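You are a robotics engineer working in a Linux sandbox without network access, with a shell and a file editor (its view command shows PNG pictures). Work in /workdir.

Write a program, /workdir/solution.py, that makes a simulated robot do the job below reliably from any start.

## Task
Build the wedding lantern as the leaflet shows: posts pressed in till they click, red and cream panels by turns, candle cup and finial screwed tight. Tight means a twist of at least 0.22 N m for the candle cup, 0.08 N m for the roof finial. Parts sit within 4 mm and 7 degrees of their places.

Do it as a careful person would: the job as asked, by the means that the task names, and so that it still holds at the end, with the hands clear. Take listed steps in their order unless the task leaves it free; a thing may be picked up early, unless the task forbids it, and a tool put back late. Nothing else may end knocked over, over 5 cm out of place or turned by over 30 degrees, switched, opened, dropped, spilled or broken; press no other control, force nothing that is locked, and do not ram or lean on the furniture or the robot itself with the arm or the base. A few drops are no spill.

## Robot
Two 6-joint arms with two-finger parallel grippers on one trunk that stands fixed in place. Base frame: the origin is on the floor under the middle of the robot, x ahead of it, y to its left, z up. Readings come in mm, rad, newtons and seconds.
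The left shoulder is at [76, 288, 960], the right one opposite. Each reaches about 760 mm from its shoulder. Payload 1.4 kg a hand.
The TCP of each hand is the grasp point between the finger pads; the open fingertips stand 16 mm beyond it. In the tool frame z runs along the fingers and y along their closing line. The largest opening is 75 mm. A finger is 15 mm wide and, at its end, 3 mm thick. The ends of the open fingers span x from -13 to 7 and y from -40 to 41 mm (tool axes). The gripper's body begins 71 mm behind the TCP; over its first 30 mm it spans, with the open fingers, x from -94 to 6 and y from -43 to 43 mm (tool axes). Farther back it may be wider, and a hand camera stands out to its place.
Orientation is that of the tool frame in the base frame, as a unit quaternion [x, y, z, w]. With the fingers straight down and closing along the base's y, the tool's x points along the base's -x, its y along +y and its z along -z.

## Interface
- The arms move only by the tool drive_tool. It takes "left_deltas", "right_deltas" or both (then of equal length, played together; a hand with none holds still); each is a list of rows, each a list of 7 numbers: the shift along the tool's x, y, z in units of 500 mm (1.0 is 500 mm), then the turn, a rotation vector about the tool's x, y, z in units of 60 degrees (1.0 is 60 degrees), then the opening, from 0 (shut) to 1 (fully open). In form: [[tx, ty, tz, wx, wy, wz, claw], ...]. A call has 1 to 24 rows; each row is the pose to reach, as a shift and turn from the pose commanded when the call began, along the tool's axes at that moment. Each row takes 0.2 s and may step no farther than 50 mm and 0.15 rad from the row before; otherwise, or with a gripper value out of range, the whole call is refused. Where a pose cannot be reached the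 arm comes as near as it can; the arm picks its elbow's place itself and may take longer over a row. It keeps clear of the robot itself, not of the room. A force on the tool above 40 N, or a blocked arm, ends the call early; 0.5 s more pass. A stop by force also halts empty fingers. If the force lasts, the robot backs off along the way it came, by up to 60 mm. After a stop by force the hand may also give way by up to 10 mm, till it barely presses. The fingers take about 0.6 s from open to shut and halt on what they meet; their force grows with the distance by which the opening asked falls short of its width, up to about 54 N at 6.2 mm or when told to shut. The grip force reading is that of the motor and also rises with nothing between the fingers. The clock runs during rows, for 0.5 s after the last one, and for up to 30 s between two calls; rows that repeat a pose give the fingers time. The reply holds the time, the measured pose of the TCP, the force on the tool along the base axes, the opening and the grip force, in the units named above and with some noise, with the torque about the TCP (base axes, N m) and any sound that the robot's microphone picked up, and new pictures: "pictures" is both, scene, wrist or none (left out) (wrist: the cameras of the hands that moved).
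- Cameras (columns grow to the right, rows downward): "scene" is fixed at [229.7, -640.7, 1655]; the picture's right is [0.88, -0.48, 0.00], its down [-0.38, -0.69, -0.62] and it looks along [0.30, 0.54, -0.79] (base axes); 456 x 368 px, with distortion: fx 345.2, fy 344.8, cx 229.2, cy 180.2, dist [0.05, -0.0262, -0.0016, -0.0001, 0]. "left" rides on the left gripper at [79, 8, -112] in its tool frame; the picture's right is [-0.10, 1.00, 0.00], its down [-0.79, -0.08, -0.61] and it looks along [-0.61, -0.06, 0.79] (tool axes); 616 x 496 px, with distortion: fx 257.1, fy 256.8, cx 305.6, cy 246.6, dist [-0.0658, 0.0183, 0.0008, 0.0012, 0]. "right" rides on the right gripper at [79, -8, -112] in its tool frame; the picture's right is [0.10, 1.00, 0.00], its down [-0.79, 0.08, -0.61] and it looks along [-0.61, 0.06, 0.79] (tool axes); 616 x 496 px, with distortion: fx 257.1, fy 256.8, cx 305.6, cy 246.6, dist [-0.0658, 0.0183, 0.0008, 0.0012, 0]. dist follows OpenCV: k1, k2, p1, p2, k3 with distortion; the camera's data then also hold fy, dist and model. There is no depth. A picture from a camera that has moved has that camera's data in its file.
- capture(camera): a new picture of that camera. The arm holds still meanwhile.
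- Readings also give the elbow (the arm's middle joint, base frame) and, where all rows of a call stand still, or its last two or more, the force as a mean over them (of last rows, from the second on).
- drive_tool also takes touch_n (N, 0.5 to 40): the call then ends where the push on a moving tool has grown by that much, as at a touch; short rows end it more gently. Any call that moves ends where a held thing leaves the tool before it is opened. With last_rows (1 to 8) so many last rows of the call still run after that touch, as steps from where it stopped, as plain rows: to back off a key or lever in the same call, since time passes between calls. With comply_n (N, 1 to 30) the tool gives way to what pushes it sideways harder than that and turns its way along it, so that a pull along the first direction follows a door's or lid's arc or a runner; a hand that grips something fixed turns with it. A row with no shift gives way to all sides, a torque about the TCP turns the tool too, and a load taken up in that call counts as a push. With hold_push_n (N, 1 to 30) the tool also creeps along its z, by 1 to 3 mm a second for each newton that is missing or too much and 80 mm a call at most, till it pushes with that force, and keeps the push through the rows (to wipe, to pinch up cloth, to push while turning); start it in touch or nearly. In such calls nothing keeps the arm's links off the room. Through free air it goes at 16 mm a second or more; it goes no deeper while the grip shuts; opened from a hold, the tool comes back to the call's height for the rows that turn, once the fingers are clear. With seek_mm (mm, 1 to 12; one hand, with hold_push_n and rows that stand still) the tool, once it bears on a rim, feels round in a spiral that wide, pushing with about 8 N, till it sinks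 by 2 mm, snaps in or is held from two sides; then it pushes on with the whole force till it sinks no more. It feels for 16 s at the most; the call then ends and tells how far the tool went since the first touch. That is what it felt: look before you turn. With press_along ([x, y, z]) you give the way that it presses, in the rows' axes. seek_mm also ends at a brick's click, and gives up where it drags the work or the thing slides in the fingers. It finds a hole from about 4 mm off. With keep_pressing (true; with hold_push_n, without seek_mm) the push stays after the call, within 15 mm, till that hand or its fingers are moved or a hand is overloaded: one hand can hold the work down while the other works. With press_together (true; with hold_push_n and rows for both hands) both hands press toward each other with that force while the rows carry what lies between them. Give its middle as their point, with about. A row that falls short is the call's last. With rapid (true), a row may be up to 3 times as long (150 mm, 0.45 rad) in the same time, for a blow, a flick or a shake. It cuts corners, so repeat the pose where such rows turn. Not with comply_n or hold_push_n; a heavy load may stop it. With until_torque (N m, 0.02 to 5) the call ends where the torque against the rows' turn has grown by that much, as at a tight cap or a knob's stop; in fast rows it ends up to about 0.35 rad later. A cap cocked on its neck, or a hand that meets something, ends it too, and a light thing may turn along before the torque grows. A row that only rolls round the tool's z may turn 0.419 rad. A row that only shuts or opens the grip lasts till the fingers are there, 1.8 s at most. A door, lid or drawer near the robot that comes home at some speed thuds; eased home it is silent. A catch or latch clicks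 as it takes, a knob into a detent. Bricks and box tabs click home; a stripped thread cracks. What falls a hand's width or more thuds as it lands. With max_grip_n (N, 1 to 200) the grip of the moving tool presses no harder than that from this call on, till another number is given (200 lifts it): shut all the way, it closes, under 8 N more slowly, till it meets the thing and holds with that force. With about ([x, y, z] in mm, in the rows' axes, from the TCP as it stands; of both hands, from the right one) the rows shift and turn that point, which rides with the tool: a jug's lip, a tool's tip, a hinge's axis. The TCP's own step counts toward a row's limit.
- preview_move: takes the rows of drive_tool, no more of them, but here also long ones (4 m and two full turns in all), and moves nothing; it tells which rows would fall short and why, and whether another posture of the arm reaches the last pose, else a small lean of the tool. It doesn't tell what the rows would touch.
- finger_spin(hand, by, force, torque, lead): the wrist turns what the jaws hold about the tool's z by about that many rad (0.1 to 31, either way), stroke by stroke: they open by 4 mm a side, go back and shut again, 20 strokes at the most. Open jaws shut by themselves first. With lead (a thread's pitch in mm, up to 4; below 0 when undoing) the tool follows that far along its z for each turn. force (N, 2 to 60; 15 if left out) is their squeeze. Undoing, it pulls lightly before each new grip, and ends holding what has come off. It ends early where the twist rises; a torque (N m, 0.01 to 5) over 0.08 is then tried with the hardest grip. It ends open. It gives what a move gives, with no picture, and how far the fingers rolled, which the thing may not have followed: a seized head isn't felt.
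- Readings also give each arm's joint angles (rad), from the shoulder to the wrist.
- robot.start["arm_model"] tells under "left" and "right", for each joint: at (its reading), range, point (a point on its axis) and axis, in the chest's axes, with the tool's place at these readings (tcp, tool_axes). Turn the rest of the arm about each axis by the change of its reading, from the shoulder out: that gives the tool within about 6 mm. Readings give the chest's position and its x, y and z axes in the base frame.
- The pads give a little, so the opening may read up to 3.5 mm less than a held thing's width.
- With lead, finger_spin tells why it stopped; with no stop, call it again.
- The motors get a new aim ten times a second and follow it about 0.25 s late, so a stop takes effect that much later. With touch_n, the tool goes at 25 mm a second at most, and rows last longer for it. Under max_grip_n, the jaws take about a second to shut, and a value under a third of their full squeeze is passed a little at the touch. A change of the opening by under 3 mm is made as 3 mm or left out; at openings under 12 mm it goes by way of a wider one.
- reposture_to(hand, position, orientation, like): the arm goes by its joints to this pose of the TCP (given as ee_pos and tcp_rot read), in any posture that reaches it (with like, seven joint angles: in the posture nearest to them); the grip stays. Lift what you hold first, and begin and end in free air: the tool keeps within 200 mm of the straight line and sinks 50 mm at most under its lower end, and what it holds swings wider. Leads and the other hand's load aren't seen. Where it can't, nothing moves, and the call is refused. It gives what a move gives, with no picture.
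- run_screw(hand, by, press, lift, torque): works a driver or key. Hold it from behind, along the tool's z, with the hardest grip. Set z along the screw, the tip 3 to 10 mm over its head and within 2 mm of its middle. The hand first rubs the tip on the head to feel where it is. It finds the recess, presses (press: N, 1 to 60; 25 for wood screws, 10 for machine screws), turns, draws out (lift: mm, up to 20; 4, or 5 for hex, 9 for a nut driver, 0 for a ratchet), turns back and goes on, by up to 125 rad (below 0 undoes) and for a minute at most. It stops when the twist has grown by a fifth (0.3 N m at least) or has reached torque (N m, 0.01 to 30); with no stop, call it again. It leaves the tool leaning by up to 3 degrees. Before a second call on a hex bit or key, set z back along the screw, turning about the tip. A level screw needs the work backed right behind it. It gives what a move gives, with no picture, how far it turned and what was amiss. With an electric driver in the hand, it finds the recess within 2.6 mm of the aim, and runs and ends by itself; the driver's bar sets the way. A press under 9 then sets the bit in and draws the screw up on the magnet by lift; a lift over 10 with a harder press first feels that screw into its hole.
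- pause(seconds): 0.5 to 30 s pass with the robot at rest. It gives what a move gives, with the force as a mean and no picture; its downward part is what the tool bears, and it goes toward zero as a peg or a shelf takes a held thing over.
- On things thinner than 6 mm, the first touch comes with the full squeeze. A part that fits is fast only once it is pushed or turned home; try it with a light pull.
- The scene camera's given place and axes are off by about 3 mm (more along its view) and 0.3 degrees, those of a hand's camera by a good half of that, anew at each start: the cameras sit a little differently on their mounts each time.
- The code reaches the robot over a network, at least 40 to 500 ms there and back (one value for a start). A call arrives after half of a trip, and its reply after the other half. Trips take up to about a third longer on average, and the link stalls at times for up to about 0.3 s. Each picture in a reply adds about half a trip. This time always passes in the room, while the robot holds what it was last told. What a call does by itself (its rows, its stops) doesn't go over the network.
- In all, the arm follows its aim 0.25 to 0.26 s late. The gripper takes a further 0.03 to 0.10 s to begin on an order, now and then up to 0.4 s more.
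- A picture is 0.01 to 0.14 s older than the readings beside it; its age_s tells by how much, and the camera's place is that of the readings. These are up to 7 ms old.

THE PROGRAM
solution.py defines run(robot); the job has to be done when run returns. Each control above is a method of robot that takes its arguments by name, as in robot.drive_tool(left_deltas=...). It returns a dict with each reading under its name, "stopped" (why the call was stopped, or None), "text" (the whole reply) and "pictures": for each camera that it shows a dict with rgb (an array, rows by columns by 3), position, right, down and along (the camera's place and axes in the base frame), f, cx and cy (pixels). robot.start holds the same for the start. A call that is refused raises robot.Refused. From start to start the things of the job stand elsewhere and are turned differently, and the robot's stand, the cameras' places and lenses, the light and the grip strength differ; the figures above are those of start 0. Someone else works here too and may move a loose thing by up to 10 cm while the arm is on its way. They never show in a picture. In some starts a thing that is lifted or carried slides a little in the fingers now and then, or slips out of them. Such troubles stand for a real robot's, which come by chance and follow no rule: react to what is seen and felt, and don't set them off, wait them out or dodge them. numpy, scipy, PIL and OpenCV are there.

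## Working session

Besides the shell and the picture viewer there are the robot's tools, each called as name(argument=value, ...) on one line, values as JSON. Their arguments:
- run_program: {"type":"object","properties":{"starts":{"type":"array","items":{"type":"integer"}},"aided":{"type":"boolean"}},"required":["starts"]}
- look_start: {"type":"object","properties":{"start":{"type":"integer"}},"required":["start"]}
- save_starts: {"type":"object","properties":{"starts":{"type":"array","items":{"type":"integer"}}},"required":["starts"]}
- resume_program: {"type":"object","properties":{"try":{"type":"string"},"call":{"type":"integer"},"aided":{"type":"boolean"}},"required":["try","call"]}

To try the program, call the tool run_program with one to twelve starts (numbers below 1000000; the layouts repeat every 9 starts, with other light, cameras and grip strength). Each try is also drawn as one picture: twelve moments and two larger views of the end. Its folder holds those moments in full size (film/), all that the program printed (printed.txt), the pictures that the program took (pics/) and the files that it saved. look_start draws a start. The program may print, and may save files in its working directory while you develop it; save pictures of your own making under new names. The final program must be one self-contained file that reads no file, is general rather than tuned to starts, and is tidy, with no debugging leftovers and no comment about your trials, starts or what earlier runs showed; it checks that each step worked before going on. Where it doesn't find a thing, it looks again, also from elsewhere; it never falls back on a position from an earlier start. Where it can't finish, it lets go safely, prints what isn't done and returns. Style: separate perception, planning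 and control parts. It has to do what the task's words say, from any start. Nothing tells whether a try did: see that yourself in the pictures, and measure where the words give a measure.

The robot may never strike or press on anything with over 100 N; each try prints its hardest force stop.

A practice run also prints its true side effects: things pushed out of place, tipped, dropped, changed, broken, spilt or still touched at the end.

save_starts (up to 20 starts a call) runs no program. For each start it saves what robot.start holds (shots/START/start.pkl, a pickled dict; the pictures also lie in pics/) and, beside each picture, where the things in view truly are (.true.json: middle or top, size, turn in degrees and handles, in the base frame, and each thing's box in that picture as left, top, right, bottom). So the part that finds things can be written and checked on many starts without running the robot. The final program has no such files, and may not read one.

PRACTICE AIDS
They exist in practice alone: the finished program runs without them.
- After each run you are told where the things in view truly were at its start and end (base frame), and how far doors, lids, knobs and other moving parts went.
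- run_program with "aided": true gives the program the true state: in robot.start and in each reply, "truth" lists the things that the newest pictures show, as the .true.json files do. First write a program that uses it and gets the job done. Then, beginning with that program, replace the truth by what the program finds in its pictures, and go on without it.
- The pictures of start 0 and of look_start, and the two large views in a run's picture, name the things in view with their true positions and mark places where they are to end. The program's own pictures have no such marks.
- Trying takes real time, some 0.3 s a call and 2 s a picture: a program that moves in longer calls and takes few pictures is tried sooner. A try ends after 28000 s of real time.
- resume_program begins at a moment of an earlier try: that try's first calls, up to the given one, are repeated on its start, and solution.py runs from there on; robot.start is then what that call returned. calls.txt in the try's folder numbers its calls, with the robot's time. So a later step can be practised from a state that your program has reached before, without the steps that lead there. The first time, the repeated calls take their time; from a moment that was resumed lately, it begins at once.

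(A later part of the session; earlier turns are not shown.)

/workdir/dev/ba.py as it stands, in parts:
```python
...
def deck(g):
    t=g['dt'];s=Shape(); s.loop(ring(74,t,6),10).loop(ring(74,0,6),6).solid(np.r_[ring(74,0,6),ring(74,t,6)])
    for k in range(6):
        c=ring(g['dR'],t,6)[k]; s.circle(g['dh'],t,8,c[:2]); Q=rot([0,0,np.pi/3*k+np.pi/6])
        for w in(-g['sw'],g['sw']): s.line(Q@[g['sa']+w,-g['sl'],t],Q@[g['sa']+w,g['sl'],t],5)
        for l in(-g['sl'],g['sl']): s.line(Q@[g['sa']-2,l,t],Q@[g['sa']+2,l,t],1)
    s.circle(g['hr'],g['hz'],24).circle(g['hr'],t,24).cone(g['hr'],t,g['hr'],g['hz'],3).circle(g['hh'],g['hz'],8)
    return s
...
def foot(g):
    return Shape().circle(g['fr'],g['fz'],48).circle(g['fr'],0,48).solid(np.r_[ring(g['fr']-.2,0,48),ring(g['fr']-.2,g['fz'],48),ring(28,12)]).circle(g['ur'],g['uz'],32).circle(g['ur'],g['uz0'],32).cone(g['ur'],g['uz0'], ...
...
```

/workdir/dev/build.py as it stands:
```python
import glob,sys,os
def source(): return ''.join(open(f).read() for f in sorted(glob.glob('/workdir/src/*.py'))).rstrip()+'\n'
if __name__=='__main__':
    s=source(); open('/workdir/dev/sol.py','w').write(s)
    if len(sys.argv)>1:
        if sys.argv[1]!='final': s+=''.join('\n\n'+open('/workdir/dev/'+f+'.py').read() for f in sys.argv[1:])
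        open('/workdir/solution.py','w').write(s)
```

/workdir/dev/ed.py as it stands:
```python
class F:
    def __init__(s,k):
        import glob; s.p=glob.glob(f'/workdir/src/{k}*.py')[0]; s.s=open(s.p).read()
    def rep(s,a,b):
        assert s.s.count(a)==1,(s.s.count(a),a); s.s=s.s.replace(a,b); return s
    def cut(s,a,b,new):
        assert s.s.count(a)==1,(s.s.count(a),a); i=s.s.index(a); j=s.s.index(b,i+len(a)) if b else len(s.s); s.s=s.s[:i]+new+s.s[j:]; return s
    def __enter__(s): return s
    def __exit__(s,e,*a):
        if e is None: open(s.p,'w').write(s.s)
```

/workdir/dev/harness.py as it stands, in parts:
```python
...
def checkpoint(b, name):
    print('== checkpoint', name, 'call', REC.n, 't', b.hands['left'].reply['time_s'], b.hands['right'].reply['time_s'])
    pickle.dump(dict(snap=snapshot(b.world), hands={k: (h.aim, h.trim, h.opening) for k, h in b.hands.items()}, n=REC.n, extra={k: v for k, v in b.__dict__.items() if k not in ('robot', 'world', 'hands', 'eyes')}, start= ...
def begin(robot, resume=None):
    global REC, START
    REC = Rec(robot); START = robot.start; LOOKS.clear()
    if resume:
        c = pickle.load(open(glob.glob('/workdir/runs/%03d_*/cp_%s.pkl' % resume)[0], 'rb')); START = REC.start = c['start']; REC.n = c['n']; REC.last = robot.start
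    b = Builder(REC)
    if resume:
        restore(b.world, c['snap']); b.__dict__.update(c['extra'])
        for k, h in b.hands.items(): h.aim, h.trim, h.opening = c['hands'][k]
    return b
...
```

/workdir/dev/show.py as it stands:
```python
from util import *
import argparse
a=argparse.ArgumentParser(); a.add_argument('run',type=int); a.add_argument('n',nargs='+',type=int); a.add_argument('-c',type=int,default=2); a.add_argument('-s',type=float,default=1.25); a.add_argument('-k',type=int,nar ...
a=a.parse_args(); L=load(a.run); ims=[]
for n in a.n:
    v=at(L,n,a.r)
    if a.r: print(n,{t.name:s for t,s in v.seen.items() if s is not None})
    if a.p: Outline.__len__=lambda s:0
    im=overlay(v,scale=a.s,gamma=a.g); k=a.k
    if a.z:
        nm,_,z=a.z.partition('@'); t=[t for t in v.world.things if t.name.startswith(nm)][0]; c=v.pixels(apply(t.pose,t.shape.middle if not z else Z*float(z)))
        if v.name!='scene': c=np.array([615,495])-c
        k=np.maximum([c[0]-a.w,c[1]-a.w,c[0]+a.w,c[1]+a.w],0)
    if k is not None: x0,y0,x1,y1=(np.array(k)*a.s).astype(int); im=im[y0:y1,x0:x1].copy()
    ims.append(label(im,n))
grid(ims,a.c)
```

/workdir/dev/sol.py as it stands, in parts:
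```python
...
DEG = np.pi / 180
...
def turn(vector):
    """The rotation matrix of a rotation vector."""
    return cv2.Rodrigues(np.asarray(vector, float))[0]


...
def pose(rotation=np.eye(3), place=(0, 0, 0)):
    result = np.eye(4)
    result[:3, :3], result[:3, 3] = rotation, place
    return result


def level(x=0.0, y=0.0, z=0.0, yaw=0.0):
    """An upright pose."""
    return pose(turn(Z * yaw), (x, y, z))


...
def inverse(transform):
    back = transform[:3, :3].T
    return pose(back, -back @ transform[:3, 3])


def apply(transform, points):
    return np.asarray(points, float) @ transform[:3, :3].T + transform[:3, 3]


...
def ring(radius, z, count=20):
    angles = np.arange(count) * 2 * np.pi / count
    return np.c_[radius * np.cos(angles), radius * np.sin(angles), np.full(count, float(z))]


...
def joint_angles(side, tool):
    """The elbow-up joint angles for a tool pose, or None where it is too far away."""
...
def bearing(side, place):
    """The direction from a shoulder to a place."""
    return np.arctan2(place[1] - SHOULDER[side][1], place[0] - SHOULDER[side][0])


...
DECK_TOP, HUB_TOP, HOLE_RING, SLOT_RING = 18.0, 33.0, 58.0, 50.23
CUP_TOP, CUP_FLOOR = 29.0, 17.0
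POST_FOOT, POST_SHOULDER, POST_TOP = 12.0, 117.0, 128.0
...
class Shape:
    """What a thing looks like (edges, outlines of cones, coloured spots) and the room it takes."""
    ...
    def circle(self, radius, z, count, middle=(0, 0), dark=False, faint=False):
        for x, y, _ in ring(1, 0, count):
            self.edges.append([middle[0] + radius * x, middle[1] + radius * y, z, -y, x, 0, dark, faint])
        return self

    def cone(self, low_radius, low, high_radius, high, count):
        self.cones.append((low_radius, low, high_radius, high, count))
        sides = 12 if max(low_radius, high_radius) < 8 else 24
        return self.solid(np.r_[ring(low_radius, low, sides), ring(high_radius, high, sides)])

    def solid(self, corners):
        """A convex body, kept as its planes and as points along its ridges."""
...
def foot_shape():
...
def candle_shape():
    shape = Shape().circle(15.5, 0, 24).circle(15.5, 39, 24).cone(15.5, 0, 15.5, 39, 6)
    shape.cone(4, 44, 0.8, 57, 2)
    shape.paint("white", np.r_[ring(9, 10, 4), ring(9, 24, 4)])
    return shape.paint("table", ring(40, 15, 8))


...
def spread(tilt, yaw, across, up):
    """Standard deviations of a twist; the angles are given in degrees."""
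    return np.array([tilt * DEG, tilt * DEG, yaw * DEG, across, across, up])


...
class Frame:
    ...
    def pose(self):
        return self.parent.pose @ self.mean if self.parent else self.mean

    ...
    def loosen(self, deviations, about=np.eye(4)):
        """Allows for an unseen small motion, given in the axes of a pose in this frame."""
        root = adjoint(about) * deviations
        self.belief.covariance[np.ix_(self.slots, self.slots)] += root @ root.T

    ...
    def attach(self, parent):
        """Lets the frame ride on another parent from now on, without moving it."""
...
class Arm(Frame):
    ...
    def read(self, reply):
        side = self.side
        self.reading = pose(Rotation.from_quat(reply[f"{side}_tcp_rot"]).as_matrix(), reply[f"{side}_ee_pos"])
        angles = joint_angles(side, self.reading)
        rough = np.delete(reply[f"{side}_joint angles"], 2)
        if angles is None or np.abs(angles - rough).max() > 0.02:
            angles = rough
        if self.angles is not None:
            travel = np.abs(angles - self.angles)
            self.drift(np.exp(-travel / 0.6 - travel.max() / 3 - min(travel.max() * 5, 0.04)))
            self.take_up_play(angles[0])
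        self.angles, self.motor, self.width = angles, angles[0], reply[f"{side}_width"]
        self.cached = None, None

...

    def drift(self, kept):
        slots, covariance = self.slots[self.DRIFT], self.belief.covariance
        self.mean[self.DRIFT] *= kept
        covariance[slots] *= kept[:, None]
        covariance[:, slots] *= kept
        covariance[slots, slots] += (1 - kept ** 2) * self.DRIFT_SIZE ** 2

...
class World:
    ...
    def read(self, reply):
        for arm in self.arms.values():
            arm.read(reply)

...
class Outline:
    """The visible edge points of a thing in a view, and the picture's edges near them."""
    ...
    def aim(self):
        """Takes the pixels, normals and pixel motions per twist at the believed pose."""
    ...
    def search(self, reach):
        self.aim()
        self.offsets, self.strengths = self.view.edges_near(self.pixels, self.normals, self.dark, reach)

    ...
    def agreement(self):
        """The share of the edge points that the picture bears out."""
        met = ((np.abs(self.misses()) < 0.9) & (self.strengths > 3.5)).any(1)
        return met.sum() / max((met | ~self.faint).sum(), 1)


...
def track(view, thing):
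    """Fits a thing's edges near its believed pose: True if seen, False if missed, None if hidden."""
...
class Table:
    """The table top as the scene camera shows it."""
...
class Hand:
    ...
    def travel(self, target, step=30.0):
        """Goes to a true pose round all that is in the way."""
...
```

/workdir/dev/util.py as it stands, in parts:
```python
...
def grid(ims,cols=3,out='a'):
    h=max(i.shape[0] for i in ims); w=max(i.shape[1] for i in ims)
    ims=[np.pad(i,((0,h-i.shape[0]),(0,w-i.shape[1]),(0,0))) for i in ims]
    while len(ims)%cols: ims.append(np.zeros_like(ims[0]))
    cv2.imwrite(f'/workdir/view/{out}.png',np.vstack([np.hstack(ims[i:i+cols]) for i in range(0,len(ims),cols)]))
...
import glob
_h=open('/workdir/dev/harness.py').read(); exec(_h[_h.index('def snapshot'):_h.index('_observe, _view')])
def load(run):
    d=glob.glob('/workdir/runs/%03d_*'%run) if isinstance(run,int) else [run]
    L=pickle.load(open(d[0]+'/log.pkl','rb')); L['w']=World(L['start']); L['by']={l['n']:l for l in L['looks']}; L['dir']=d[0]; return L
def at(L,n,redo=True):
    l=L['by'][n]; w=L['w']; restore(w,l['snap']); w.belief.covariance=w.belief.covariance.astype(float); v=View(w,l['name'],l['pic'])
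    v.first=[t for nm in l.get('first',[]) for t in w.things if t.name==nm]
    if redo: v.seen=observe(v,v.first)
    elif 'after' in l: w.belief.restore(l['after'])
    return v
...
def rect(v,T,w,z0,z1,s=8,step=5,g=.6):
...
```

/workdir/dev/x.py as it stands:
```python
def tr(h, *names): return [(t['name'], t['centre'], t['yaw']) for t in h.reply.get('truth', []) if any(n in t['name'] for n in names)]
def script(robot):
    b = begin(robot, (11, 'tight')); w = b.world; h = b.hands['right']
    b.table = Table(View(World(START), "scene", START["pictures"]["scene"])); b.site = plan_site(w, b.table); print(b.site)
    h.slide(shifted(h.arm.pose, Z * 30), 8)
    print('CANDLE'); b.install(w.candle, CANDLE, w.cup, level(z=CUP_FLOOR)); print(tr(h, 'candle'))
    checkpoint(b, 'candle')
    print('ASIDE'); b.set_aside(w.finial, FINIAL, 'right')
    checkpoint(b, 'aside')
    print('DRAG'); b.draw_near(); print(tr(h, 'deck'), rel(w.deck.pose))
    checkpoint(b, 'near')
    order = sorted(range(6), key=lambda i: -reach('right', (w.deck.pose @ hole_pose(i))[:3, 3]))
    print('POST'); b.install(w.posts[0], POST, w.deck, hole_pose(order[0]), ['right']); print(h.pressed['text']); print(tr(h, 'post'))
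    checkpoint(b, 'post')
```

View /workdir/view/a.png

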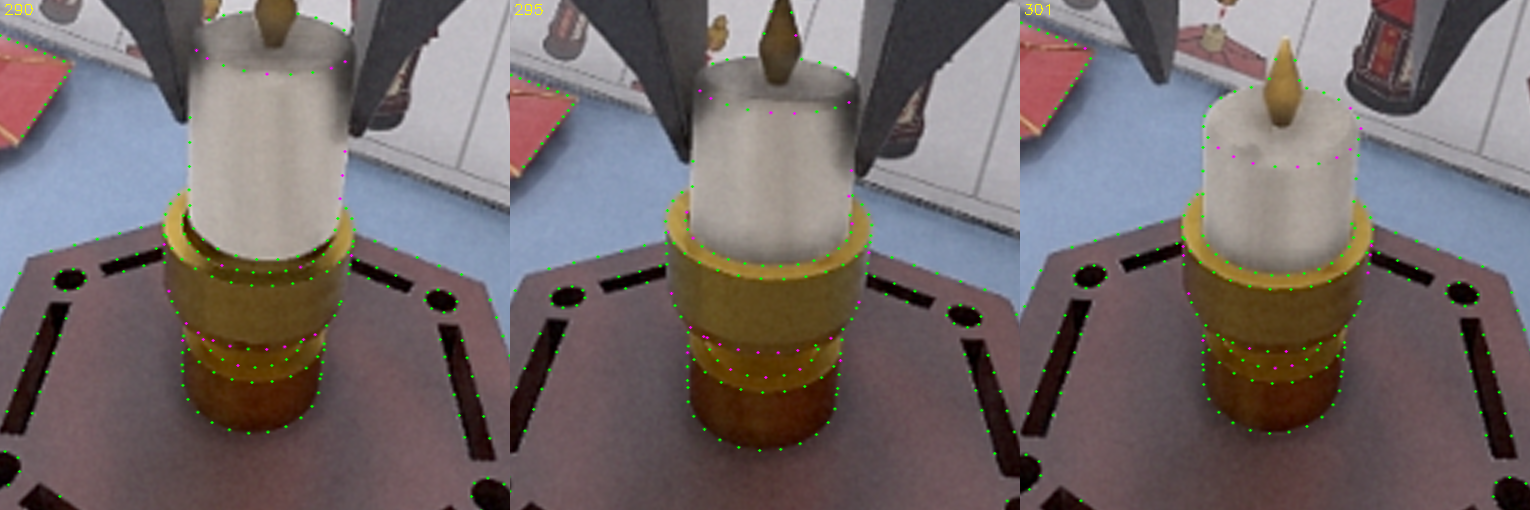

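```bash
cd /workdir/dev && cat > t2.py <<'E'
from ed import F
with F('b') as f:
    f.rep('CUP_TOP, CUP_FLOOR = 29.0, 17.0','CUP_TOP, CUP_FLOOR = 29.0, 15.0')
    f.rep('circle(15.5, 39, 24).cone(15.5, 0, 15.5, 39, 6)','circle(15.5, 40, 24).cone(15.5, 0, 15.5, 40, 6)')
with F('c') as f:
    f.rep('self.drift(np.exp(-travel / 0.6 - travel.max() / 3 - min(travel.max() * 5, 0.04)))','self.drift(np.exp(-travel / 0.6 - travel.max() / 3), min(travel.max() * 10, 0.08))')
    f.rep('def drift(self, kept):','def drift(self, kept, jitter):')
    f.rep('(1 - kept ** 2) * self.DRIFT_SIZE ** 2','(1 - kept ** 2 + jitter) * self.DRIFT_SIZE ** 2')
s=open('harness.py').read()
s=s.replace("extra={k: v for k, v in b.__dict__.items() if k not in ('robot', 'world', 'hands', 'eyes')}","extra={k: (v.__dict__ if k == 'table' and v else v) for k, v in b.__dict__.items() if k not in ('robot', 'world', 'hands', 'eyes')}")
s=s.replace("b.__dict__.update(c['extra'])","b.__dict__.update(c['extra'])\n        if b.table: d = b.table; b.table = Table.__new__(Table); b.table.__dict__.update(d)")
open('harness.py','w').write(s)
E
python3 t2.py; python3 build.py; cat > t2.py <<'E'
from util import *
L=load(12)
for n in (261,270,290): 
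    v=at(L,n,False); a=v.world.arms['right']; print(n,'off',a.mean[:6]/DEG,'sag',a.mean[6:12]/DEG,'drift',a.mean[12:18]/DEG,a.mean[18:24],a.mean[24:]/DEG)
L=load(8); ims=[]
print([ (l['n'],l['name'],l.get('first')) for l in L['looks']])
L6=load(6); print([ (l['n'],l['name'],l.get('first')) for l in L6['looks']])
E
python3 t2.py; python3 show.py 12 301 -c 1 -s 3 -z foot@20 -w 160 -g .6
```

```text
261 off [ 0.63  0.56 -0.43  4.5   0.2   1.42] sag [ 0.    0.53 -1.16 -0.23  0.    0.  ] drift [-0.27 -0.09  0.08  0.02  0.12  0.04] [ 1.54 -3.81 -0.69 -1.95 -0.11  1.31] [ 0.14 -0.22]
270 off [ 0.6   0.45 -0.25  4.39  0.19  1.36] sag [ 0.    0.58 -1.2  -0.32 -0.    0.  ] drift [-0.18  0.01  0.03 -0.16 -0.07 -0.22] [ 1.51 -3.69 -0.48 -1.99  0.12  1.3 ] [0.14 0.06]
290 off [ 0.54  0.46 -0.09  4.29  0.21  1.28] sag [ 0.    0.6  -1.31 -0.4  -0.03  0.  ] drift [-0.25  0.07 -0.21 -0.16  0.01 -0.31] [ 1.36 -3.53 -0.1  -2.06  0.23  1.4 ] [ 0.12 -0.17]
[(33, 'left', ['deck', 'foot']), (36, 'left', ['deck', 'foot']), (38, 'left', ['deck', 'foot']), (40, 'left', ['deck', 'foot']), (44, 'right', ['deck']), (46, 'right', ['deck']), (48, 'right', ['deck']), (50, 'right', ['deck']), (52, 'right', ['deck']), (54, 'right', ['deck']), (56, 'right', ['deck']), (58, 'right', ['deck']), (60, 'right', ['deck']), (62, 'right', ['deck']), (64, 'right', ['deck']), (66, 'right', ['deck']), (68, 'right', ['deck']), (70, 'right', ['deck']), (72, 'right', ['deck']), (74, 'right', ['deck']), (76, 'right', ['deck']), (78, 'right', ['candle cup']), (80, 'right', ['candle cup']), (84, 'right', ['candle cup']), (86, 'right', ['candle cup', 'deck'])]
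[(3, 'left', []), (6, 'right', []), (9, 'left', ['deck']), (11, 'left', ['deck']), (15, 'left', ['deck']), (17, 'left', ['deck', 'foot']), (25, 'left', ['deck', 'foot']), (38, 'left', ['deck', 'foot']), (39, 'scene', None)]
```

View /workdir/view/a.png

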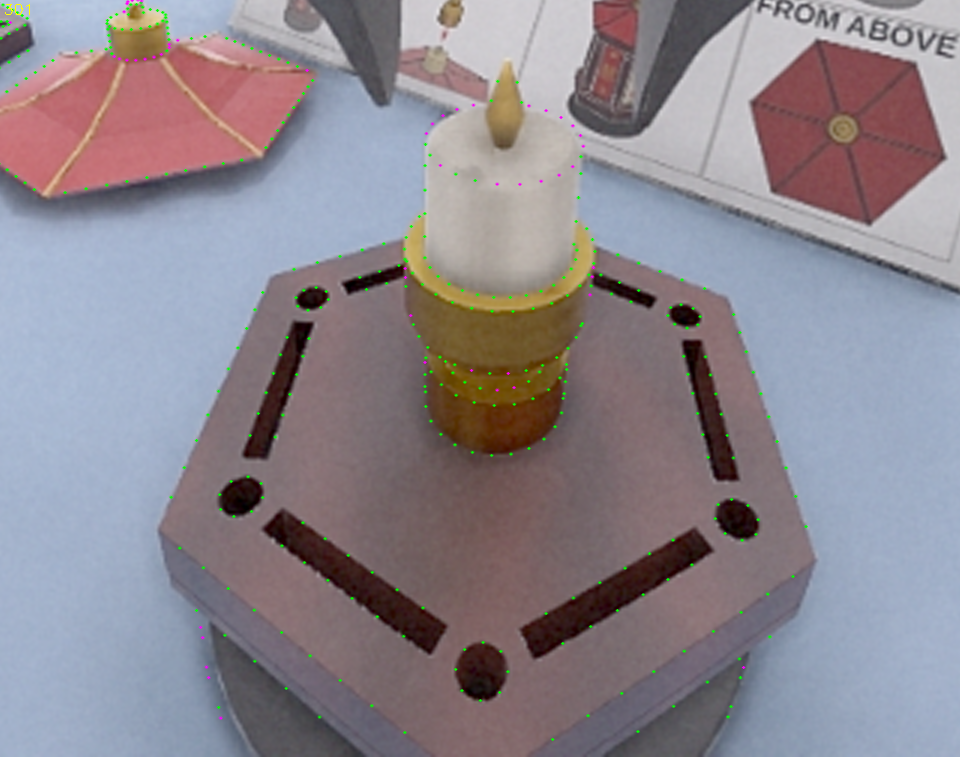

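```bash
cd /workdir/dev && cat > t2.py <<'E'
from util import *
import sol
L=load(6); L8=load(8)
for r,zt in ((69,4),(68,4),(67,4),(66,4),(65,4),(66,6),(67,6),(66,2),(65,6),(64,4)):
    o=[]
    for LL,n in ((L,3),(L,6),(L,17),(L,25),(L8,36),(L8,44),(L8,60),(L8,86)):
        v=at(LL,n,False); w=v.world; s=foot_shape(); s2=Shape().circle(r,zt,48).circle(r,0,48); s.edges[:96]=s2.edges; s.solids[0]=Shape().solid(np.r_[ring(r-.2, 0, 48), ring(r-.2, zt, 48), ring(28, 12, 48)]).solids[0]; w.foot.shape=s
        if not w.foot.found: o.append('-'); continue
        d=w.deck.parent
        if d is w.foot: w.deck.attach(None)
        w.foot.loosen(spread(0,0,1.5,.3)); t=track(v,w.foot); ol=Outline(v,w.foot); ol.search(2)
        o.append('%s %.2f %s'%(str(t)[0],ol.agreement(),(w.foot.place-w.deck.place)[:3].round(1).tolist() if d is w.foot else ''))
    print(r,zt,o)
E
python3 t2.py
```

```text
Traceback (most recent call last):
  File "/workdir/dev/t2.py", line 11, in <module>
    w.foot.loosen(spread(0,0,1.5,.3)); t=track(v,w.foot); ol=Outline(v,w.foot); ol.search(2)
                                         ~~~~~^^^^^^^^^^
  File "/workdir/dev/sol.py", line 932, in track
    outline = Outline(view, thing)
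  File "/workdir/dev/sol.py", line 827, in __init__
    rows = thing.shape.outline(apply(inverse(thing.pose), view.camera.place))
                                                          ^^^^^^^^^^^^^^^^^
  File "/workdir/dev/sol.py", line 490, in place
    return self.pose[:3, 3]
           ^^^^^^^^^
  File "/workdir/dev/sol.py", line 486, in pose
    return self.parent.pose @ self.mean if self.parent else self.mean
           ^^^^^^^^^^^^^^^^
  File "/workdir/dev/sol.py", line 619, in pose
    return self.parent.pose @ self.present_chain()[0][-1]
                              ~~~~~~~~~~~~~~~~~~^^
  File "/workdir/dev/sol.py", line 612, in present_chain
    frames, axes = self.chain(self.angles)
                   ~~~~~~~~~~^^^^^^^^^^^^^
  File "/workdir/dev/sol.py", line 605, in chain
    frames, axes = joint_frames(self.side, angles + self.joint_error(angles))
                                                    ~~~~~~~~~~~~~~~~^^^^^^^^
  File "/workdir/dev/sol.py", line 600, in joint_error
    error[0] += self.mean[self.SLACK]
                ~~~~~~~~~^^^^^^^^^^^^
IndexError: index 25 is out of bounds for axis 0 with size 24
```

```bash
cd /workdir/dev && sed -i "s/elif 'after' in l: w.belief.restore(l\['after'\])/elif 'after' in l: w.belief.restore([np.r_[m, f.mean[len(m):]] if m.ndim == 1 else m for f, m in zip(w.belief.frames, l['after'])])/" util.py && python3 t2.py
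```

```text
69 4 ['T 0.85 ', 'T 0.87 ', 'T 0.81 ', 'T 0.71 ', 'F 0.22 ', 'T 0.53 [-2.2, 0.1, -30.3]', 'T 0.63 [-3.0, 2.5, -30.2]', 'T 0.76 [-3.2, -0.4, -30.0]']
68 4 ['T 0.85 ', 'T 0.88 ', 'T 0.89 ', 'T 0.88 ', 'T 0.58 ', 'T 0.59 [-1.9, -0.1, -30.3]', 'F 0.62 [-0.9, 0.5, -30.3]', 'T 0.52 [-2.4, 0.2, -30.2]']
67 4 ['T 0.82 ', 'T 0.88 ', 'T 0.58 ', 'T 0.92 ', 'T 0.57 ', 'T 0.62 [-2.5, 0.1, -30.2]', 'T 0.58 [-2.6, 0.8, -30.5]', 'F 0.43 [-1.1, 0.4, -30.3]']
66 4 ['T 0.79 ', 'T 0.84 ', 'T 0.89 ', 'T 0.86 ', 'T 0.55 ', 'T 0.59 [-1.9, -1.0, -30.2]', 'T 0.61 [-2.3, -0.8, -30.5]', 'T 0.54 [-4.9, 0.8, -30.1]']
65 4 ['T 0.79 ', 'T 0.81 ', 'T 0.71 ', 'T 0.89 ', 'T 0.58 ', 'T 0.47 [-3.2, -0.6, -30.2]', 'T 0.73 [-3.5, -0.8, -30.4]', 'T 0.67 [-3.8, -1.0, -30.1]']
66 6 ['T 0.75 ', 'T 0.92 ', 'T 0.81 ', 'T 0.79 ', 'T 0.68 ', 'T 0.59 [-3.1, -0.6, -30.2]', 'T 0.66 [-3.4, -0.5, -30.5]', 'T 0.56 [-5.3, 1.4, -30.1]']
67 6 ['T 0.80 ', 'T 0.94 ', 'T 0.69 ', 'T 0.87 ', 'T 0.70 ', 'T 0.50 [-2.5, -0.3, -30.2]', 'T 0.66 [-3.7, 0.9, -30.5]', 'T 0.62 [-3.8, -1.4, -30.0]']
66 2 ['T 0.95 ', 'T 0.94 ', 'T 0.96 ', 'T 0.96 ', 'T 0.59 ', 'T 0.62 [-2.6, 1.7, -30.3]', 'T 0.65 [-2.4, -0.1, -30.4]', 'T 0.50 [-4.4, -0.8, -30.0]']
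65 6 ['T 0.75 ', 'T 0.90 ', 'T 0.62 ', 'T 0.77 ', 'T 0.55 ', 'T 0.54 [-3.7, -0.4, -30.2]', 'T 0.74 [-2.9, -2.8, -30.3]', 'T 0.62 [-2.5, -1.4, -30.2]']
64 4 ['T 0.78 ', 'T 0.78 ', 'T 0.93 ', 'T 0.70 ', 'F 0.30 ', 'T 0.53 [-4.2, -0.1, -30.2]', 'T 0.64 [-3.1, -3.0, -30.2]', 'T 0.61 [-4.9, -0.5, -30.1]']
```

```bash
cd /workdir/dev && cat > t2.py <<'E'
from util import *
L=load(6); L8=load(8); ims=[]
for LL,n in ((L,6),(L,25),(L8,60)):
    v=at(LL,n,False); w=v.world; T=w.foot.pose
    if n==60: T=w.deck.pose@level(z=-30)
    ims.append(rect(v,T,80,-50,75,s=5,step=10,g=.5))
    print(apply(inverse(T),v.camera.place))
grid(ims,2)
E
python3 t2.py
```

```text
[-268.34 -119.77  353.48]
[-127.43   64.02  130.81]
[-161.27    3.23  199.96]
```

View /workdir/view/a.png

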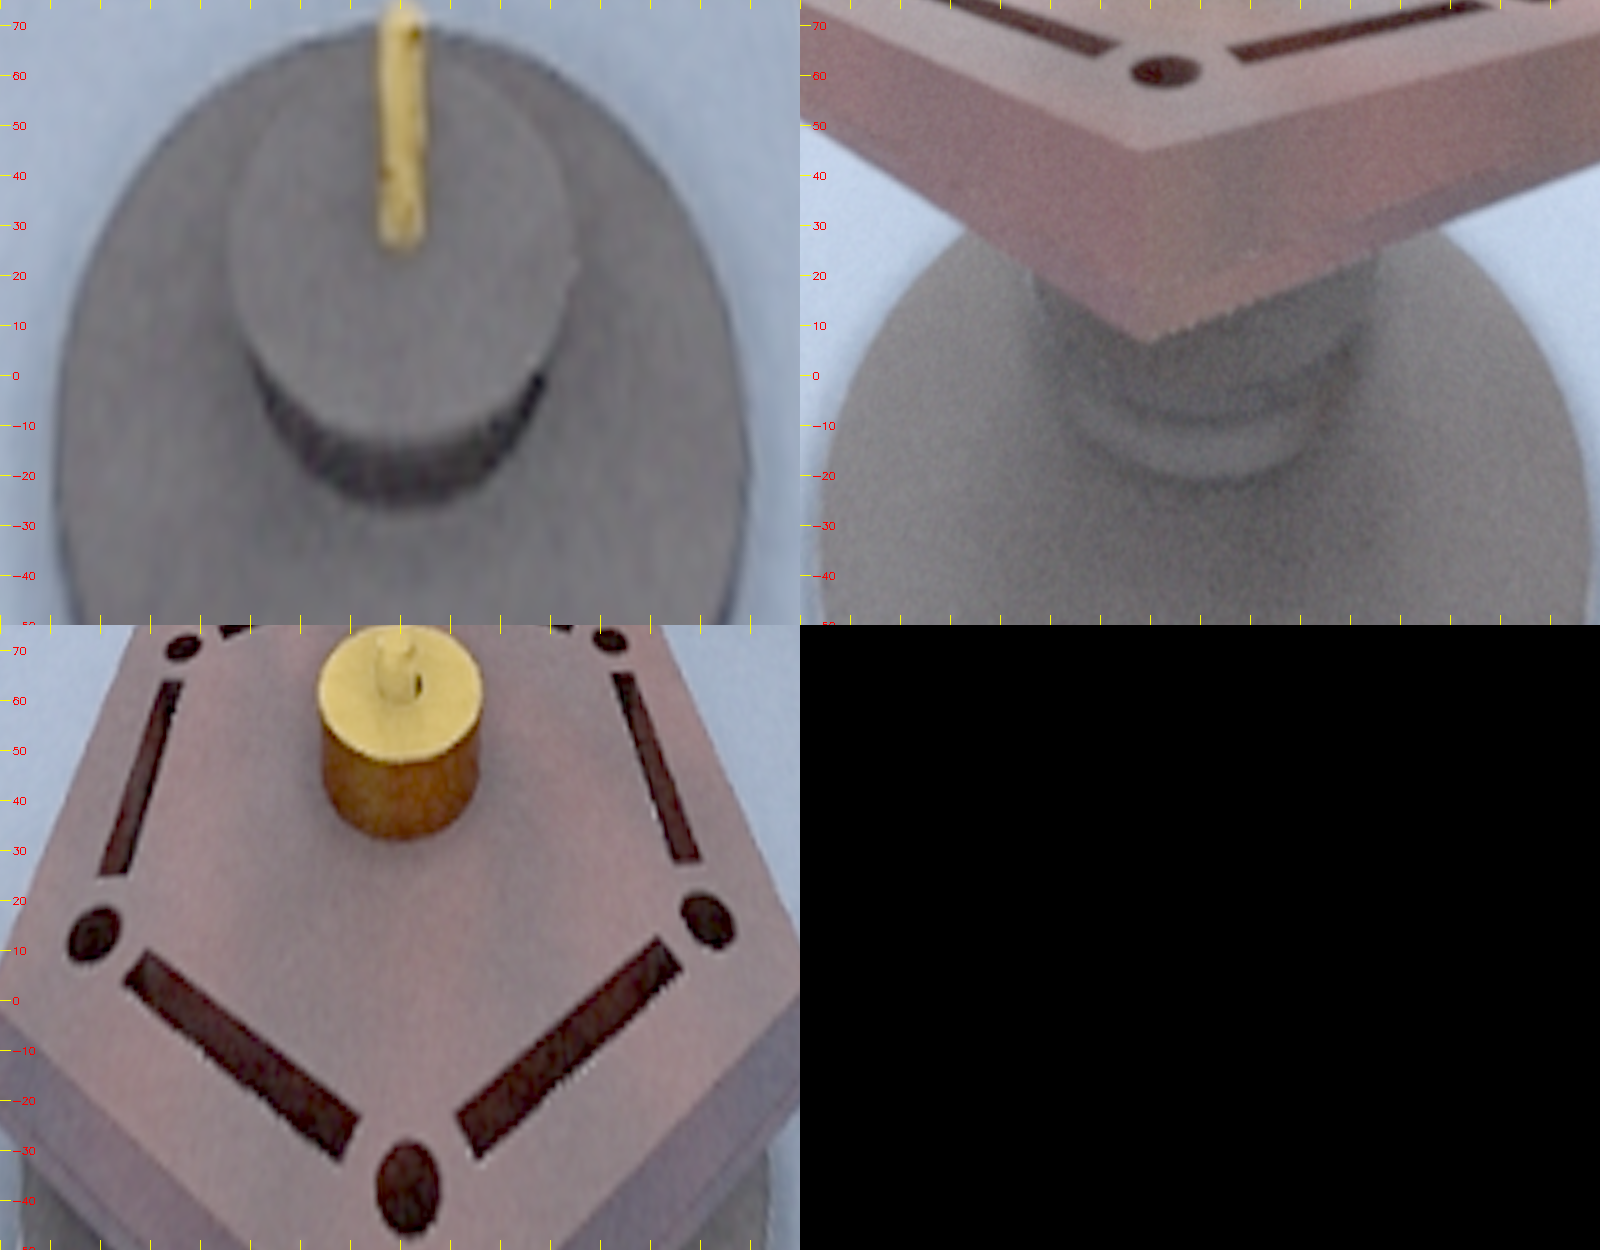

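```bash
cd /workdir/dev && sed -i "s/    h.slide(shifted(h.arm.pose, Z \* 30), 8)/    w.foot.loosen(spread(0,0,2,0)); w.deck.attach(None); w.foot.put(None, level(*w.deck.place[:2], TABLE_Z), spread(.1,0,2,.2)); w.deck.put(w.foot, level(0,0,30,yaw_of(w.deck.pose)), spread(.2,.5,.2,.2)); h.arm.allow_for_contact(); h.slide(shifted(h.arm.pose, Z * 30), 8); h.look(w.deck)/" x.py && python3 build.py harness x
```

```text
(no output)
```

resume_program(try="011_start0", call=258, aided=true)

```text
start 0: the program ran to its end; ended at 416 s after 44 calls; force stops 0; side effects: none; picture: runs/013_start0/film.png
truly, at the start (base frame, mm): lantern deck middle [533.0, 154.0, 756.0], turned -98.0 degrees; battery candle middle [460.0, -56.0, 768.0], turned -119.0 degrees; wedding panel middle [477.0, -225.0, 803.0], turned -90.0 degrees; blossom panel middle [476.0, -387.0, 803.0], turned -90.0 degrees; wedding panel middle [477.0, -279.0, 803.0], turned -90.0 degrees; blossom panel middle [476.0, -441.0, 803.0], turned -90.0 degrees; wedding panel middle [476.0, -333.0, 803.0], turned -90.0 degrees; blossom panel middle [475.0, -495.0, 803.0], turned -90.0 degrees; lantern crown middle [661.0, 361.0, 748.0], turned -98.0 degrees; lantern roof middle [696.0, 180.0, 772.0], turned -96.0 degrees; candle cup middle [493.0, 36.0, 754.0], turned -108.0 degrees; lantern post middle [548.0, -226.0, 818.0], turned -90.0 degrees; lantern post middle [548.0, -280.0, 818.0], turned -90.0 degrees; lantern post middle [547.0, -334.0, 818.0], turned -90.0 degrees; lantern post middle [547.0, -388.0, 818.0], turned -90.0 degrees; lantern post middle [547.0, -442.0, 818.0], turned -90.0 degrees
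truly, at the end (base frame, mm): lantern deck middle [600.0, -67.0, 786.0], turned -93.0 degrees; battery candle middle [600.0, -67.0, 846.0], turned -117.0 degrees; wedding panel middle [477.0, -225.0, 803.0], turned -90.0 degrees; blossom panel middle [476.0, -387.0, 803.0], turned -90.0 degrees; wedding panel middle [477.0, -279.0, 803.0], turned -90.0 degrees; blossom panel middle [476.0, -441.0, 803.0], turned -90.0 degrees; wedding panel middle [476.0, -333.0, 803.0], turned -90.0 degrees; blossom panel middle [475.0, -495.0, 803.0], turned -90.0 degrees; lantern crown middle [661.0, 361.0, 748.0], turned -98.0 degrees; lantern roof middle [696.0, 180.0, 772.0], turned -96.0 degrees; candle cup middle [600.0, -67.0, 817.0], turned -108.0 degrees; lantern post middle [548.0, -226.0, 818.0], turned -90.0 degrees; lantern post middle [548.0, -280.0, 818.0], turned -90.0 degrees; lantern post middle [547.0, -334.0, 818.0], turned -90.0 degrees; lantern post middle [547.0, -388.0, 818.0], turned -90.0 degrees; lantern post middle [547.0, -442.0, 818.0], turned -90.0 degrees
rue n52 a0.77 d[ 1.7  2.4 -0.7] seen 5 missed [] 0.2s
  look #264 right candle True n51 a0.53 d[-1.7 -0.4 -1.8] seen 4 missed [] 0.2s
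  look #271 right candle cup True n73 a0.81 d[-0.7  0.8  0.1] candle True n39 a0.72 d[1.8 1.3 0.8] seen 4 missed [] 0.2s
     miss 3.03 [1.9 -0.2 7.6 | 0.7 -2.0 -10.0]
  look #274 right candle cup True n66 a0.85 d[ 3.2 -3.4  1.3] candle True n39 a0.69 d[0.1 0.1 0.1] seen 5 missed [] 0.3s
     miss 4.26 [-2.4 3.5 -1.4 | 0.3 0.1 -9.8]
  look #277 right candle cup True n67 a0.83 d[ 2.6 -2.1  0.5] candle True n40 a0.72 d[-0.1 -0.   0.1] seen 5 missed [] 0.2s
     miss 2.77 [-1.4 2.4 0.1 | -0.0 0.2 -9.6]
  look #281 right candle cup True n68 a0.87 d[ 0.  -0.2  0.1] candle True n39 a0.67 d[-0.  0.  0.] seen 5 missed [] 0.3s
     miss 0.83 [-0.7 -0.1 -1.4 | -0.2 -0.2 -9.7]
  look #285 right candle cup True n69 a0.80 d[ 1.3 -1.2  0.2] candle True n40 a0.70 d[-0. -0.  0.] seen 5 missed [] 0.3s
     miss 1.25 [-0.2 1.2 0.9 | 0.1 0.0 -9.7]
  look #289 right candle cup True n65 a0.89 d[ 0.2 -0.6  0.7] candle True n40 a0.70 d[-0.1 -0.  -0. ] seen 5 missed [] 0.2s
     miss 1.75 [-1.4 0.7 -2.4 | -0.1 0.5 -9.7]
  look #291 right candle cup True n69 a0.83 d[-0.2  0.2 -0.4] candle True n40 a0.72 d[ 0.1  0.  -0. ] seen 5 missed [] 0.3s
     miss 1.11 [0.8 0.2 2.2 | -0.0 -0.4 -9.7]
  look #296 right candle cup True n74 a0.95 d[-1.3  0.4 -1.2] candle True n23 a0.61 d[0.5 0.3 2.1] seen 5 missed [] 0.3s
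     offset [6.9 2.4 4.6 | 0.8 -0.6 -9.3] [-7.6 -3.1 -1. ]
  look #299 right candle cup True n73 a0.91 d[-1.7  0.9 -0.8] candle False n23 a0.52 d[0. 0. 0.] seen 4 missed ['candle'] 0.2s
     offset [5.9 2.1 1.4 | 1.1 -1.2 -9.4] [4.3 2.7 1.6]
  look #302 right candle cup True n66 a0.89 d[2.6 0.5 1.3] candle True n35 a0.86 d[ 2.1 -0.3 -0.6] seen 5 missed [] 0.2s
     placed [-0.6 -0.7 -0.5 | 0.2 -0.2 -9.4]
[('battery candle', [600.0, -67.0, 846.0], -117.0), ('candle cup', [600.0, -67.0, 817.0], -108.0)]
== checkpoint candle call 302 t 0.0 415.6
ASIDE
Traceback (most recent call last):
  File "solution.py", line 1665, in run
    try: script(robot)
         ~~~~~~^^^^^^^
  File "solution.py", line 1677, in script
    print('ASIDE'); b.set_aside(w.finial, FINIAL, 'right')
                    ~~~~~~~~~~~^^^^^^^^^^^^^^^^^^^^^^^^^^^
  File "solution.py", line 1565, in set_aside
    hand = self.pick(thing, how, goals)
  File "solution.py", line 1483, in pick
    raise Stuck(f"no grip reaches the {thing.name}")
<run_path>.Stuck: no grip reaches the finial
```

```bash
cd /workdir && cut -c1-220 runs/013_start0/printed.txt
```

```text
[490. -75. 740.]
  look #260 right deck True n196 a0.98 d[-1.   0.9  0.6] seen 4 missed [] 0.3s
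CANDLE
  look #262 right candle True n52 a0.77 d[ 1.7  2.4 -0.7] seen 5 missed [] 0.2s
  look #264 right candle True n51 a0.53 d[-1.7 -0.4 -1.8] seen 4 missed [] 0.2s
  look #271 right candle cup True n73 a0.81 d[-0.7  0.8  0.1] candle True n39 a0.72 d[1.8 1.3 0.8] seen 4 missed [] 0.2s
     miss 3.03 [1.9 -0.2 7.6 | 0.7 -2.0 -10.0]
  look #274 right candle cup True n66 a0.85 d[ 3.2 -3.4  1.3] candle True n39 a0.69 d[0.1 0.1 0.1] seen 5 missed [] 0.3s
     miss 4.26 [-2.4 3.5 -1.4 | 0.3 0.1 -9.8]
  look #277 right candle cup True n67 a0.83 d[ 2.6 -2.1  0.5] candle True n40 a0.72 d[-0.1 -0.   0.1] seen 5 missed [] 0.2s
     miss 2.77 [-1.4 2.4 0.1 | -0.0 0.2 -9.6]
  look #281 right candle cup True n68 a0.87 d[ 0.  -0.2  0.1] candle True n39 a0.67 d[-0.  0.  0.] seen 5 missed [] 0.3s
     miss 0.83 [-0.7 -0.1 -1.4 | -0.2 -0.2 -9.7]
  look #285 right candle cup True n69 a0.80 d[ 1.3 -1.2  0.2] candle True n40 a0.70 d[-0. -0.  0.] seen 5 missed [] 0.3s
     miss 1.25 [-0.2 1.2 0.9 | 0.1 0.0 -9.7]
  look #289 right candle cup True n65 a0.89 d[ 0.2 -0.6  0.7] candle True n40 a0.70 d[-0.1 -0.  -0. ] seen 5 missed [] 0.2s
     miss 1.75 [-1.4 0.7 -2.4 | -0.1 0.5 -9.7]
  look #291 right candle cup True n69 a0.83 d[-0.2  0.2 -0.4] candle True n40 a0.72 d[ 0.1  0.  -0. ] seen 5 missed [] 0.3s
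     miss 1.11 [0.8 0.2 2.2 | -0.0 -0.4 -9.7]
  look #296 right candle cup True n74 a0.95 d[-1.3  0.4 -1.2] candle True n23 a0.61 d[0.5 0.3 2.1] seen 5 missed [] 0.3s
     offset [6.9 2.4 4.6 | 0.8 -0.6 -9.3] [-7.6 -3.1 -1. ]
  look #299 right candle cup True n73 a0.91 d[-1.7  0.9 -0.8] candle False n23 a0.52 d[0. 0. 0.] seen 4 missed ['candle'] 0.2s
     offset [5.9 2.1 1.4 | 1.1 -1.2 -9.4] [4.3 2.7 1.6]
  look #302 right candle cup True n66 a0.89 d[2.6 0.5 1.3] candle True n35 a0.86 d[ 2.1 -0.3 -0.6] seen 5 missed [] 0.2s
     placed [-0.6 -0.7 -0.5 | 0.2 -0.2 -9.4]
[('battery candle', [600.0, -67.0, 846.0], -117.0), ('candle cup', [600.0, -67.0, 817.0], -108.0)]
== checkpoint candle call 302 t 0.0 415.6
ASIDE
Traceback (most recent call last):
  File "solution.py", line 1665, in run
    try: script(robot)
         ~~~~~~^^^^^^^
  File "solution.py", line 1677, in script
    print('ASIDE'); b.set_aside(w.finial, FINIAL, 'right')
                    ~~~~~~~~~~~^^^^^^^^^^^^^^^^^^^^^^^^^^^
  File "solution.py", line 1565, in set_aside
    hand = self.pick(thing, how, goals)
  File "solution.py", line 1483, in pick
    raise Stuck(f"no grip reaches the {thing.name}")
<run_path>.Stuck: no grip reaches the finial
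```

```bash
cd /workdir/dev && cat > t3.py <<'E'
from util import *
import pickle,glob,sys
run,prev,cp,side=int(sys.argv[1]),int(sys.argv[2]),sys.argv[3],sys.argv[4]; ref=sys.argv[5] if len(sys.argv)>5 else 'deck'
L=load(run); c=pickle.load(open(glob.glob('/workdir/runs/%03d_*/cp_%s.pkl'%(prev,cp))[0],'rb')); aim=c['hands'][side][0]; n=c['n']
e0=None
for k,a,r in L['calls']:
    n+=1
    if side+'_deltas' not in a: continue
    d=np.array(a[side+'_deltas'][-1]); aim=aim@pose(turn(d[3:6]*60*DEG),d[:3]*500)
    rd=pose(Rotation.from_quat(r[side+'_tcp_rot']).as_matrix(), r[side+'_ee_pos'])
    if r['stopped']: aim=rd
    q=joint_angles(side,rd); qa=joint_angles(side,aim); o=''
    if n in L['by']:
        v=at(L,n,False); w=v.world; t=getattr(w,ref)
        if e0 is None: T0=t.pose.copy(); C0=w.cameras[side].mean.copy()
        arm=w.arms[side]; sl=arm.mean[25]/DEG
        t.attach(None); t.loosen(spread(2,2,5,5))
        ok=track(v,t); t.loosen(spread(2,2,5,5)); ok=track(v,t)
        tool=T0@inverse(t.pose)@v.camera.pose@inverse(C0); e=(joint_angles(side,tool)-q)/DEG if joint_angles(side,tool) is not None else np.zeros(6)
        dd=(tool-rd)[:3,3]; B=bearing(side,rd[:3,3]); dd=turn(-Z*B)@dd
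        if e0 is None: e0=e; d0=dd
        o='%s true-read %s  tcp(rad,tan,z) %s slack %.2f'%(ok,(e-e0).round(2).tolist(),(dd-d0).round(1).tolist(),sl)
    print(n,'q',(q/DEG).round(2).tolist(),'aim-q',((qa-q)/DEG).round(2).tolist(),o)
E
python3 t3.py 13 11 tight right | sed -n 10,45p
```

```text
268 q [32.99, 36.79, 106.99, 2.46, 91.51, 1.49] aim-q [0.04, -0.01, -0.16, 0.12, -0.17, -0.07] 
269 q [33.08, 34.31, 105.99, 6.23, 91.67, 1.43] aim-q [-0.1, -0.1, -0.15, -0.04, -0.16, -0.06] 
270 q [23.0, 55.61, 47.02, 43.8, 85.05, -9.91] aim-q [0.08, 0.71, -1.51, 1.03, -0.05, -0.01] 
271 q [22.99, 55.59, 47.0, 43.84, 85.04, -9.92] aim-q [0.09, 0.73, -1.49, 0.99, -0.05, -0.0] True true-read [0.28, -0.27, 0.49, -0.11, -0.0, 0.28]  tcp(rad,tan,z) [-1.2, 3.1, -0.2] slack 0.11
272 q [23.29, 58.2, 43.2, 46.95, 85.09, -10.19] aim-q [0.08, 0.83, -1.71, 1.03, 0.2, 0.32] 
273 q [23.37, 58.99, 41.49, 47.98, 85.37, -9.67] aim-q [0.05, 0.55, -1.08, 0.63, 0.04, -0.0] 
274 q [23.39, 59.08, 41.39, 48.12, 85.47, -9.69] aim-q [0.02, 0.46, -0.97, 0.49, -0.06, 0.01] True true-read [0.41, -0.82, 1.82, -0.71, -0.17, 0.24]  tcp(rad,tan,z) [-3.5, 4.9, -1.2] slack -0.00
275 q [23.0, 60.5, 38.55, 49.95, 85.33, -10.12] aim-q [0.04, 0.1, -0.46, 0.07, 0.35, 0.1] 
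276 q [23.03, 60.44, 38.48, 49.9, 85.72, -10.09] aim-q [0.01, -0.14, 0.07, -0.23, 0.12, 0.09] 
277 q [23.03, 60.41, 38.37, 49.89, 85.73, -10.12] aim-q [0.0, -0.11, 0.18, -0.23, 0.12, 0.12] True true-read [0.76, -1.15, 2.52, -0.92, -0.15, 0.33]  tcp(rad,tan,z) [-4.8, 8.4, -1.8] slack 0.19
278 q [22.95, 60.51, 38.39, 49.81, 85.87, -10.36] aim-q [-0.08, -0.15, -0.03, -0.31, -0.07, 0.08] 
279 q [22.74, 60.5, 37.96, 49.75, 85.5, -10.36] aim-q [0.07, -0.24, 0.54, -0.43, 0.16, 0.08] 
280 q [23.04, 60.23, 39.28, 49.03, 85.56, -10.32] aim-q [0.06, -0.08, -0.4, 0.16, 0.17, 0.04] 
281 q [23.13, 59.78, 40.0, 48.67, 85.84, -10.3] aim-q [-0.03, 0.37, -1.12, 0.52, -0.11, 0.02] True true-read [0.48, -0.95, 2.15, -0.78, -0.11, 0.36]  tcp(rad,tan,z) [-4.3, 5.5, -1.8] slack -0.09
282 q [22.96, 60.88, 37.12, 50.49, 85.91, -10.34] aim-q [-0.08, -0.39, 0.8, -0.6, -0.16, 0.11] 
283 q [22.81, 60.12, 39.28, 49.28, 85.5, -10.28] aim-q [0.0, 0.21, -0.78, 0.29, 0.06, 0.09] 
284 q [23.02, 60.58, 37.95, 49.93, 85.72, -10.23] aim-q [0.03, 0.04, -0.17, 0.05, -0.1, 0.05] 
285 q [23.04, 60.75, 37.59, 50.21, 85.61, -10.18] aim-q [0.01, -0.13, 0.19, -0.24, 0.01, -0.0] True true-read [0.58, -1.44, 3.1, -1.3, -0.11, 0.38]  tcp(rad,tan,z) [-5.0, 6.5, -1.8] slack -0.05
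286 q [22.82, 60.72, 38.07, 50.03, 85.61, -10.27] aim-q [-0.03, -0.02, -0.33, -0.08, -0.02, 0.03] 
287 q [22.75, 61.32, 36.38, 50.75, 85.5, -10.32] aim-q [0.01, -0.65, 1.3, -0.87, 0.11, 0.06] 
288 q [22.76, 60.3, 38.97, 49.44, 85.6, -10.31] aim-q [0.02, -0.01, -0.35, -0.04, 0.09, 0.06] 
289 q [22.73, 60.45, 38.75, 49.62, 85.46, -10.31] aim-q [0.05, -0.16, -0.13, -0.21, 0.23, 0.07] True true-read [0.85, -1.09, 2.53, -1.03, -0.04, 0.39]  tcp(rad,tan,z) [-4.6, 9.0, -2.2] slack 0.19
290 q [22.81, 60.26, 38.61, 49.49, 85.79, -10.23] aim-q [-0.09, -0.38, 0.58, -0.55, -0.27, -0.12] 
291 q [22.76, 60.16, 38.52, 49.53, 85.62, -10.38] aim-q [-0.04, -0.29, 0.67, -0.59, -0.11, 0.03] True true-read [0.77, -1.33, 2.92, -1.3, -0.06, 0.49]  tcp(rad,tan,z) [-4.5, 8.4, -1.9] slack 0.14
292 q [22.83, 60.11, 38.78, 49.46, 85.8, -10.21] aim-q [-0.16, 0.09, -0.13, -0.1, -0.44, -0.2] 
293 q [22.72, 60.44, 38.43, 49.6, 85.52, -10.63] aim-q [-0.11, -0.01, -0.08, -0.04, -0.34, 0.13] 
294 q [22.72, 59.85, 39.71, 48.67, 85.44, -10.59] aim-q [-0.11, 0.61, -1.44, 0.99, -0.28, 0.26] 
295 q [22.6, 60.23, 43.09, 44.2, 84.57, -10.38] aim-q [-0.01, -0.03, 0.12, 1.02, 0.51, -0.03] 
296 q [22.66, 60.13, 43.25, 44.13, 84.6, -10.33] aim-q [-0.07, 0.07, -0.04, 1.09, 0.48, -0.08] True true-read [0.58, -0.5, 0.95, -0.18, -0.23, 0.26]  tcp(rad,tan,z) [-2.8, 6.8, -0.4] slack 0.06
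297 q [22.65, 59.95, 43.7, 43.87, 84.56, -10.44] aim-q [-0.06, 0.51, -0.34, 2.3, 0.63, 0.0] 
298 q [22.68, 59.59, 44.35, 43.43, 84.61, -10.34] aim-q [-0.09, 0.61, -1.14, 1.79, 0.47, -0.07] 
299 q [22.67, 59.57, 44.52, 43.3, 84.65, -10.21] aim-q [-0.09, 0.63, -1.31, 1.92, 0.43, -0.2] True true-read [0.56, -0.41, 0.88, -0.19, -0.23, 0.2]  tcp(rad,tan,z) [-2.6, 6.6, -0.8] slack 0.09
300 q [22.67, 60.48, 42.51, 45.63, 84.75, -10.31] aim-q [-0.09, -0.28, 0.7, -0.41, 0.33, -0.1] 
301 q [22.52, 61.91, 34.16, 52.42, 84.53, -10.55] aim-q [0.05, 0.17, -0.65, 0.62, -0.08, 0.4] 
302 q [22.5, 62.07, 33.66, 52.76, 84.52, -10.56] aim-q [0.06, 0.01, -0.16, 0.29, -0.07, 0.42] True true-read [0.75, -2.01, 4.38, -1.83, -0.21, 0.41]  tcp(rad,tan,z) [-6.4, 8.6, -2.8] slack 0.14
```

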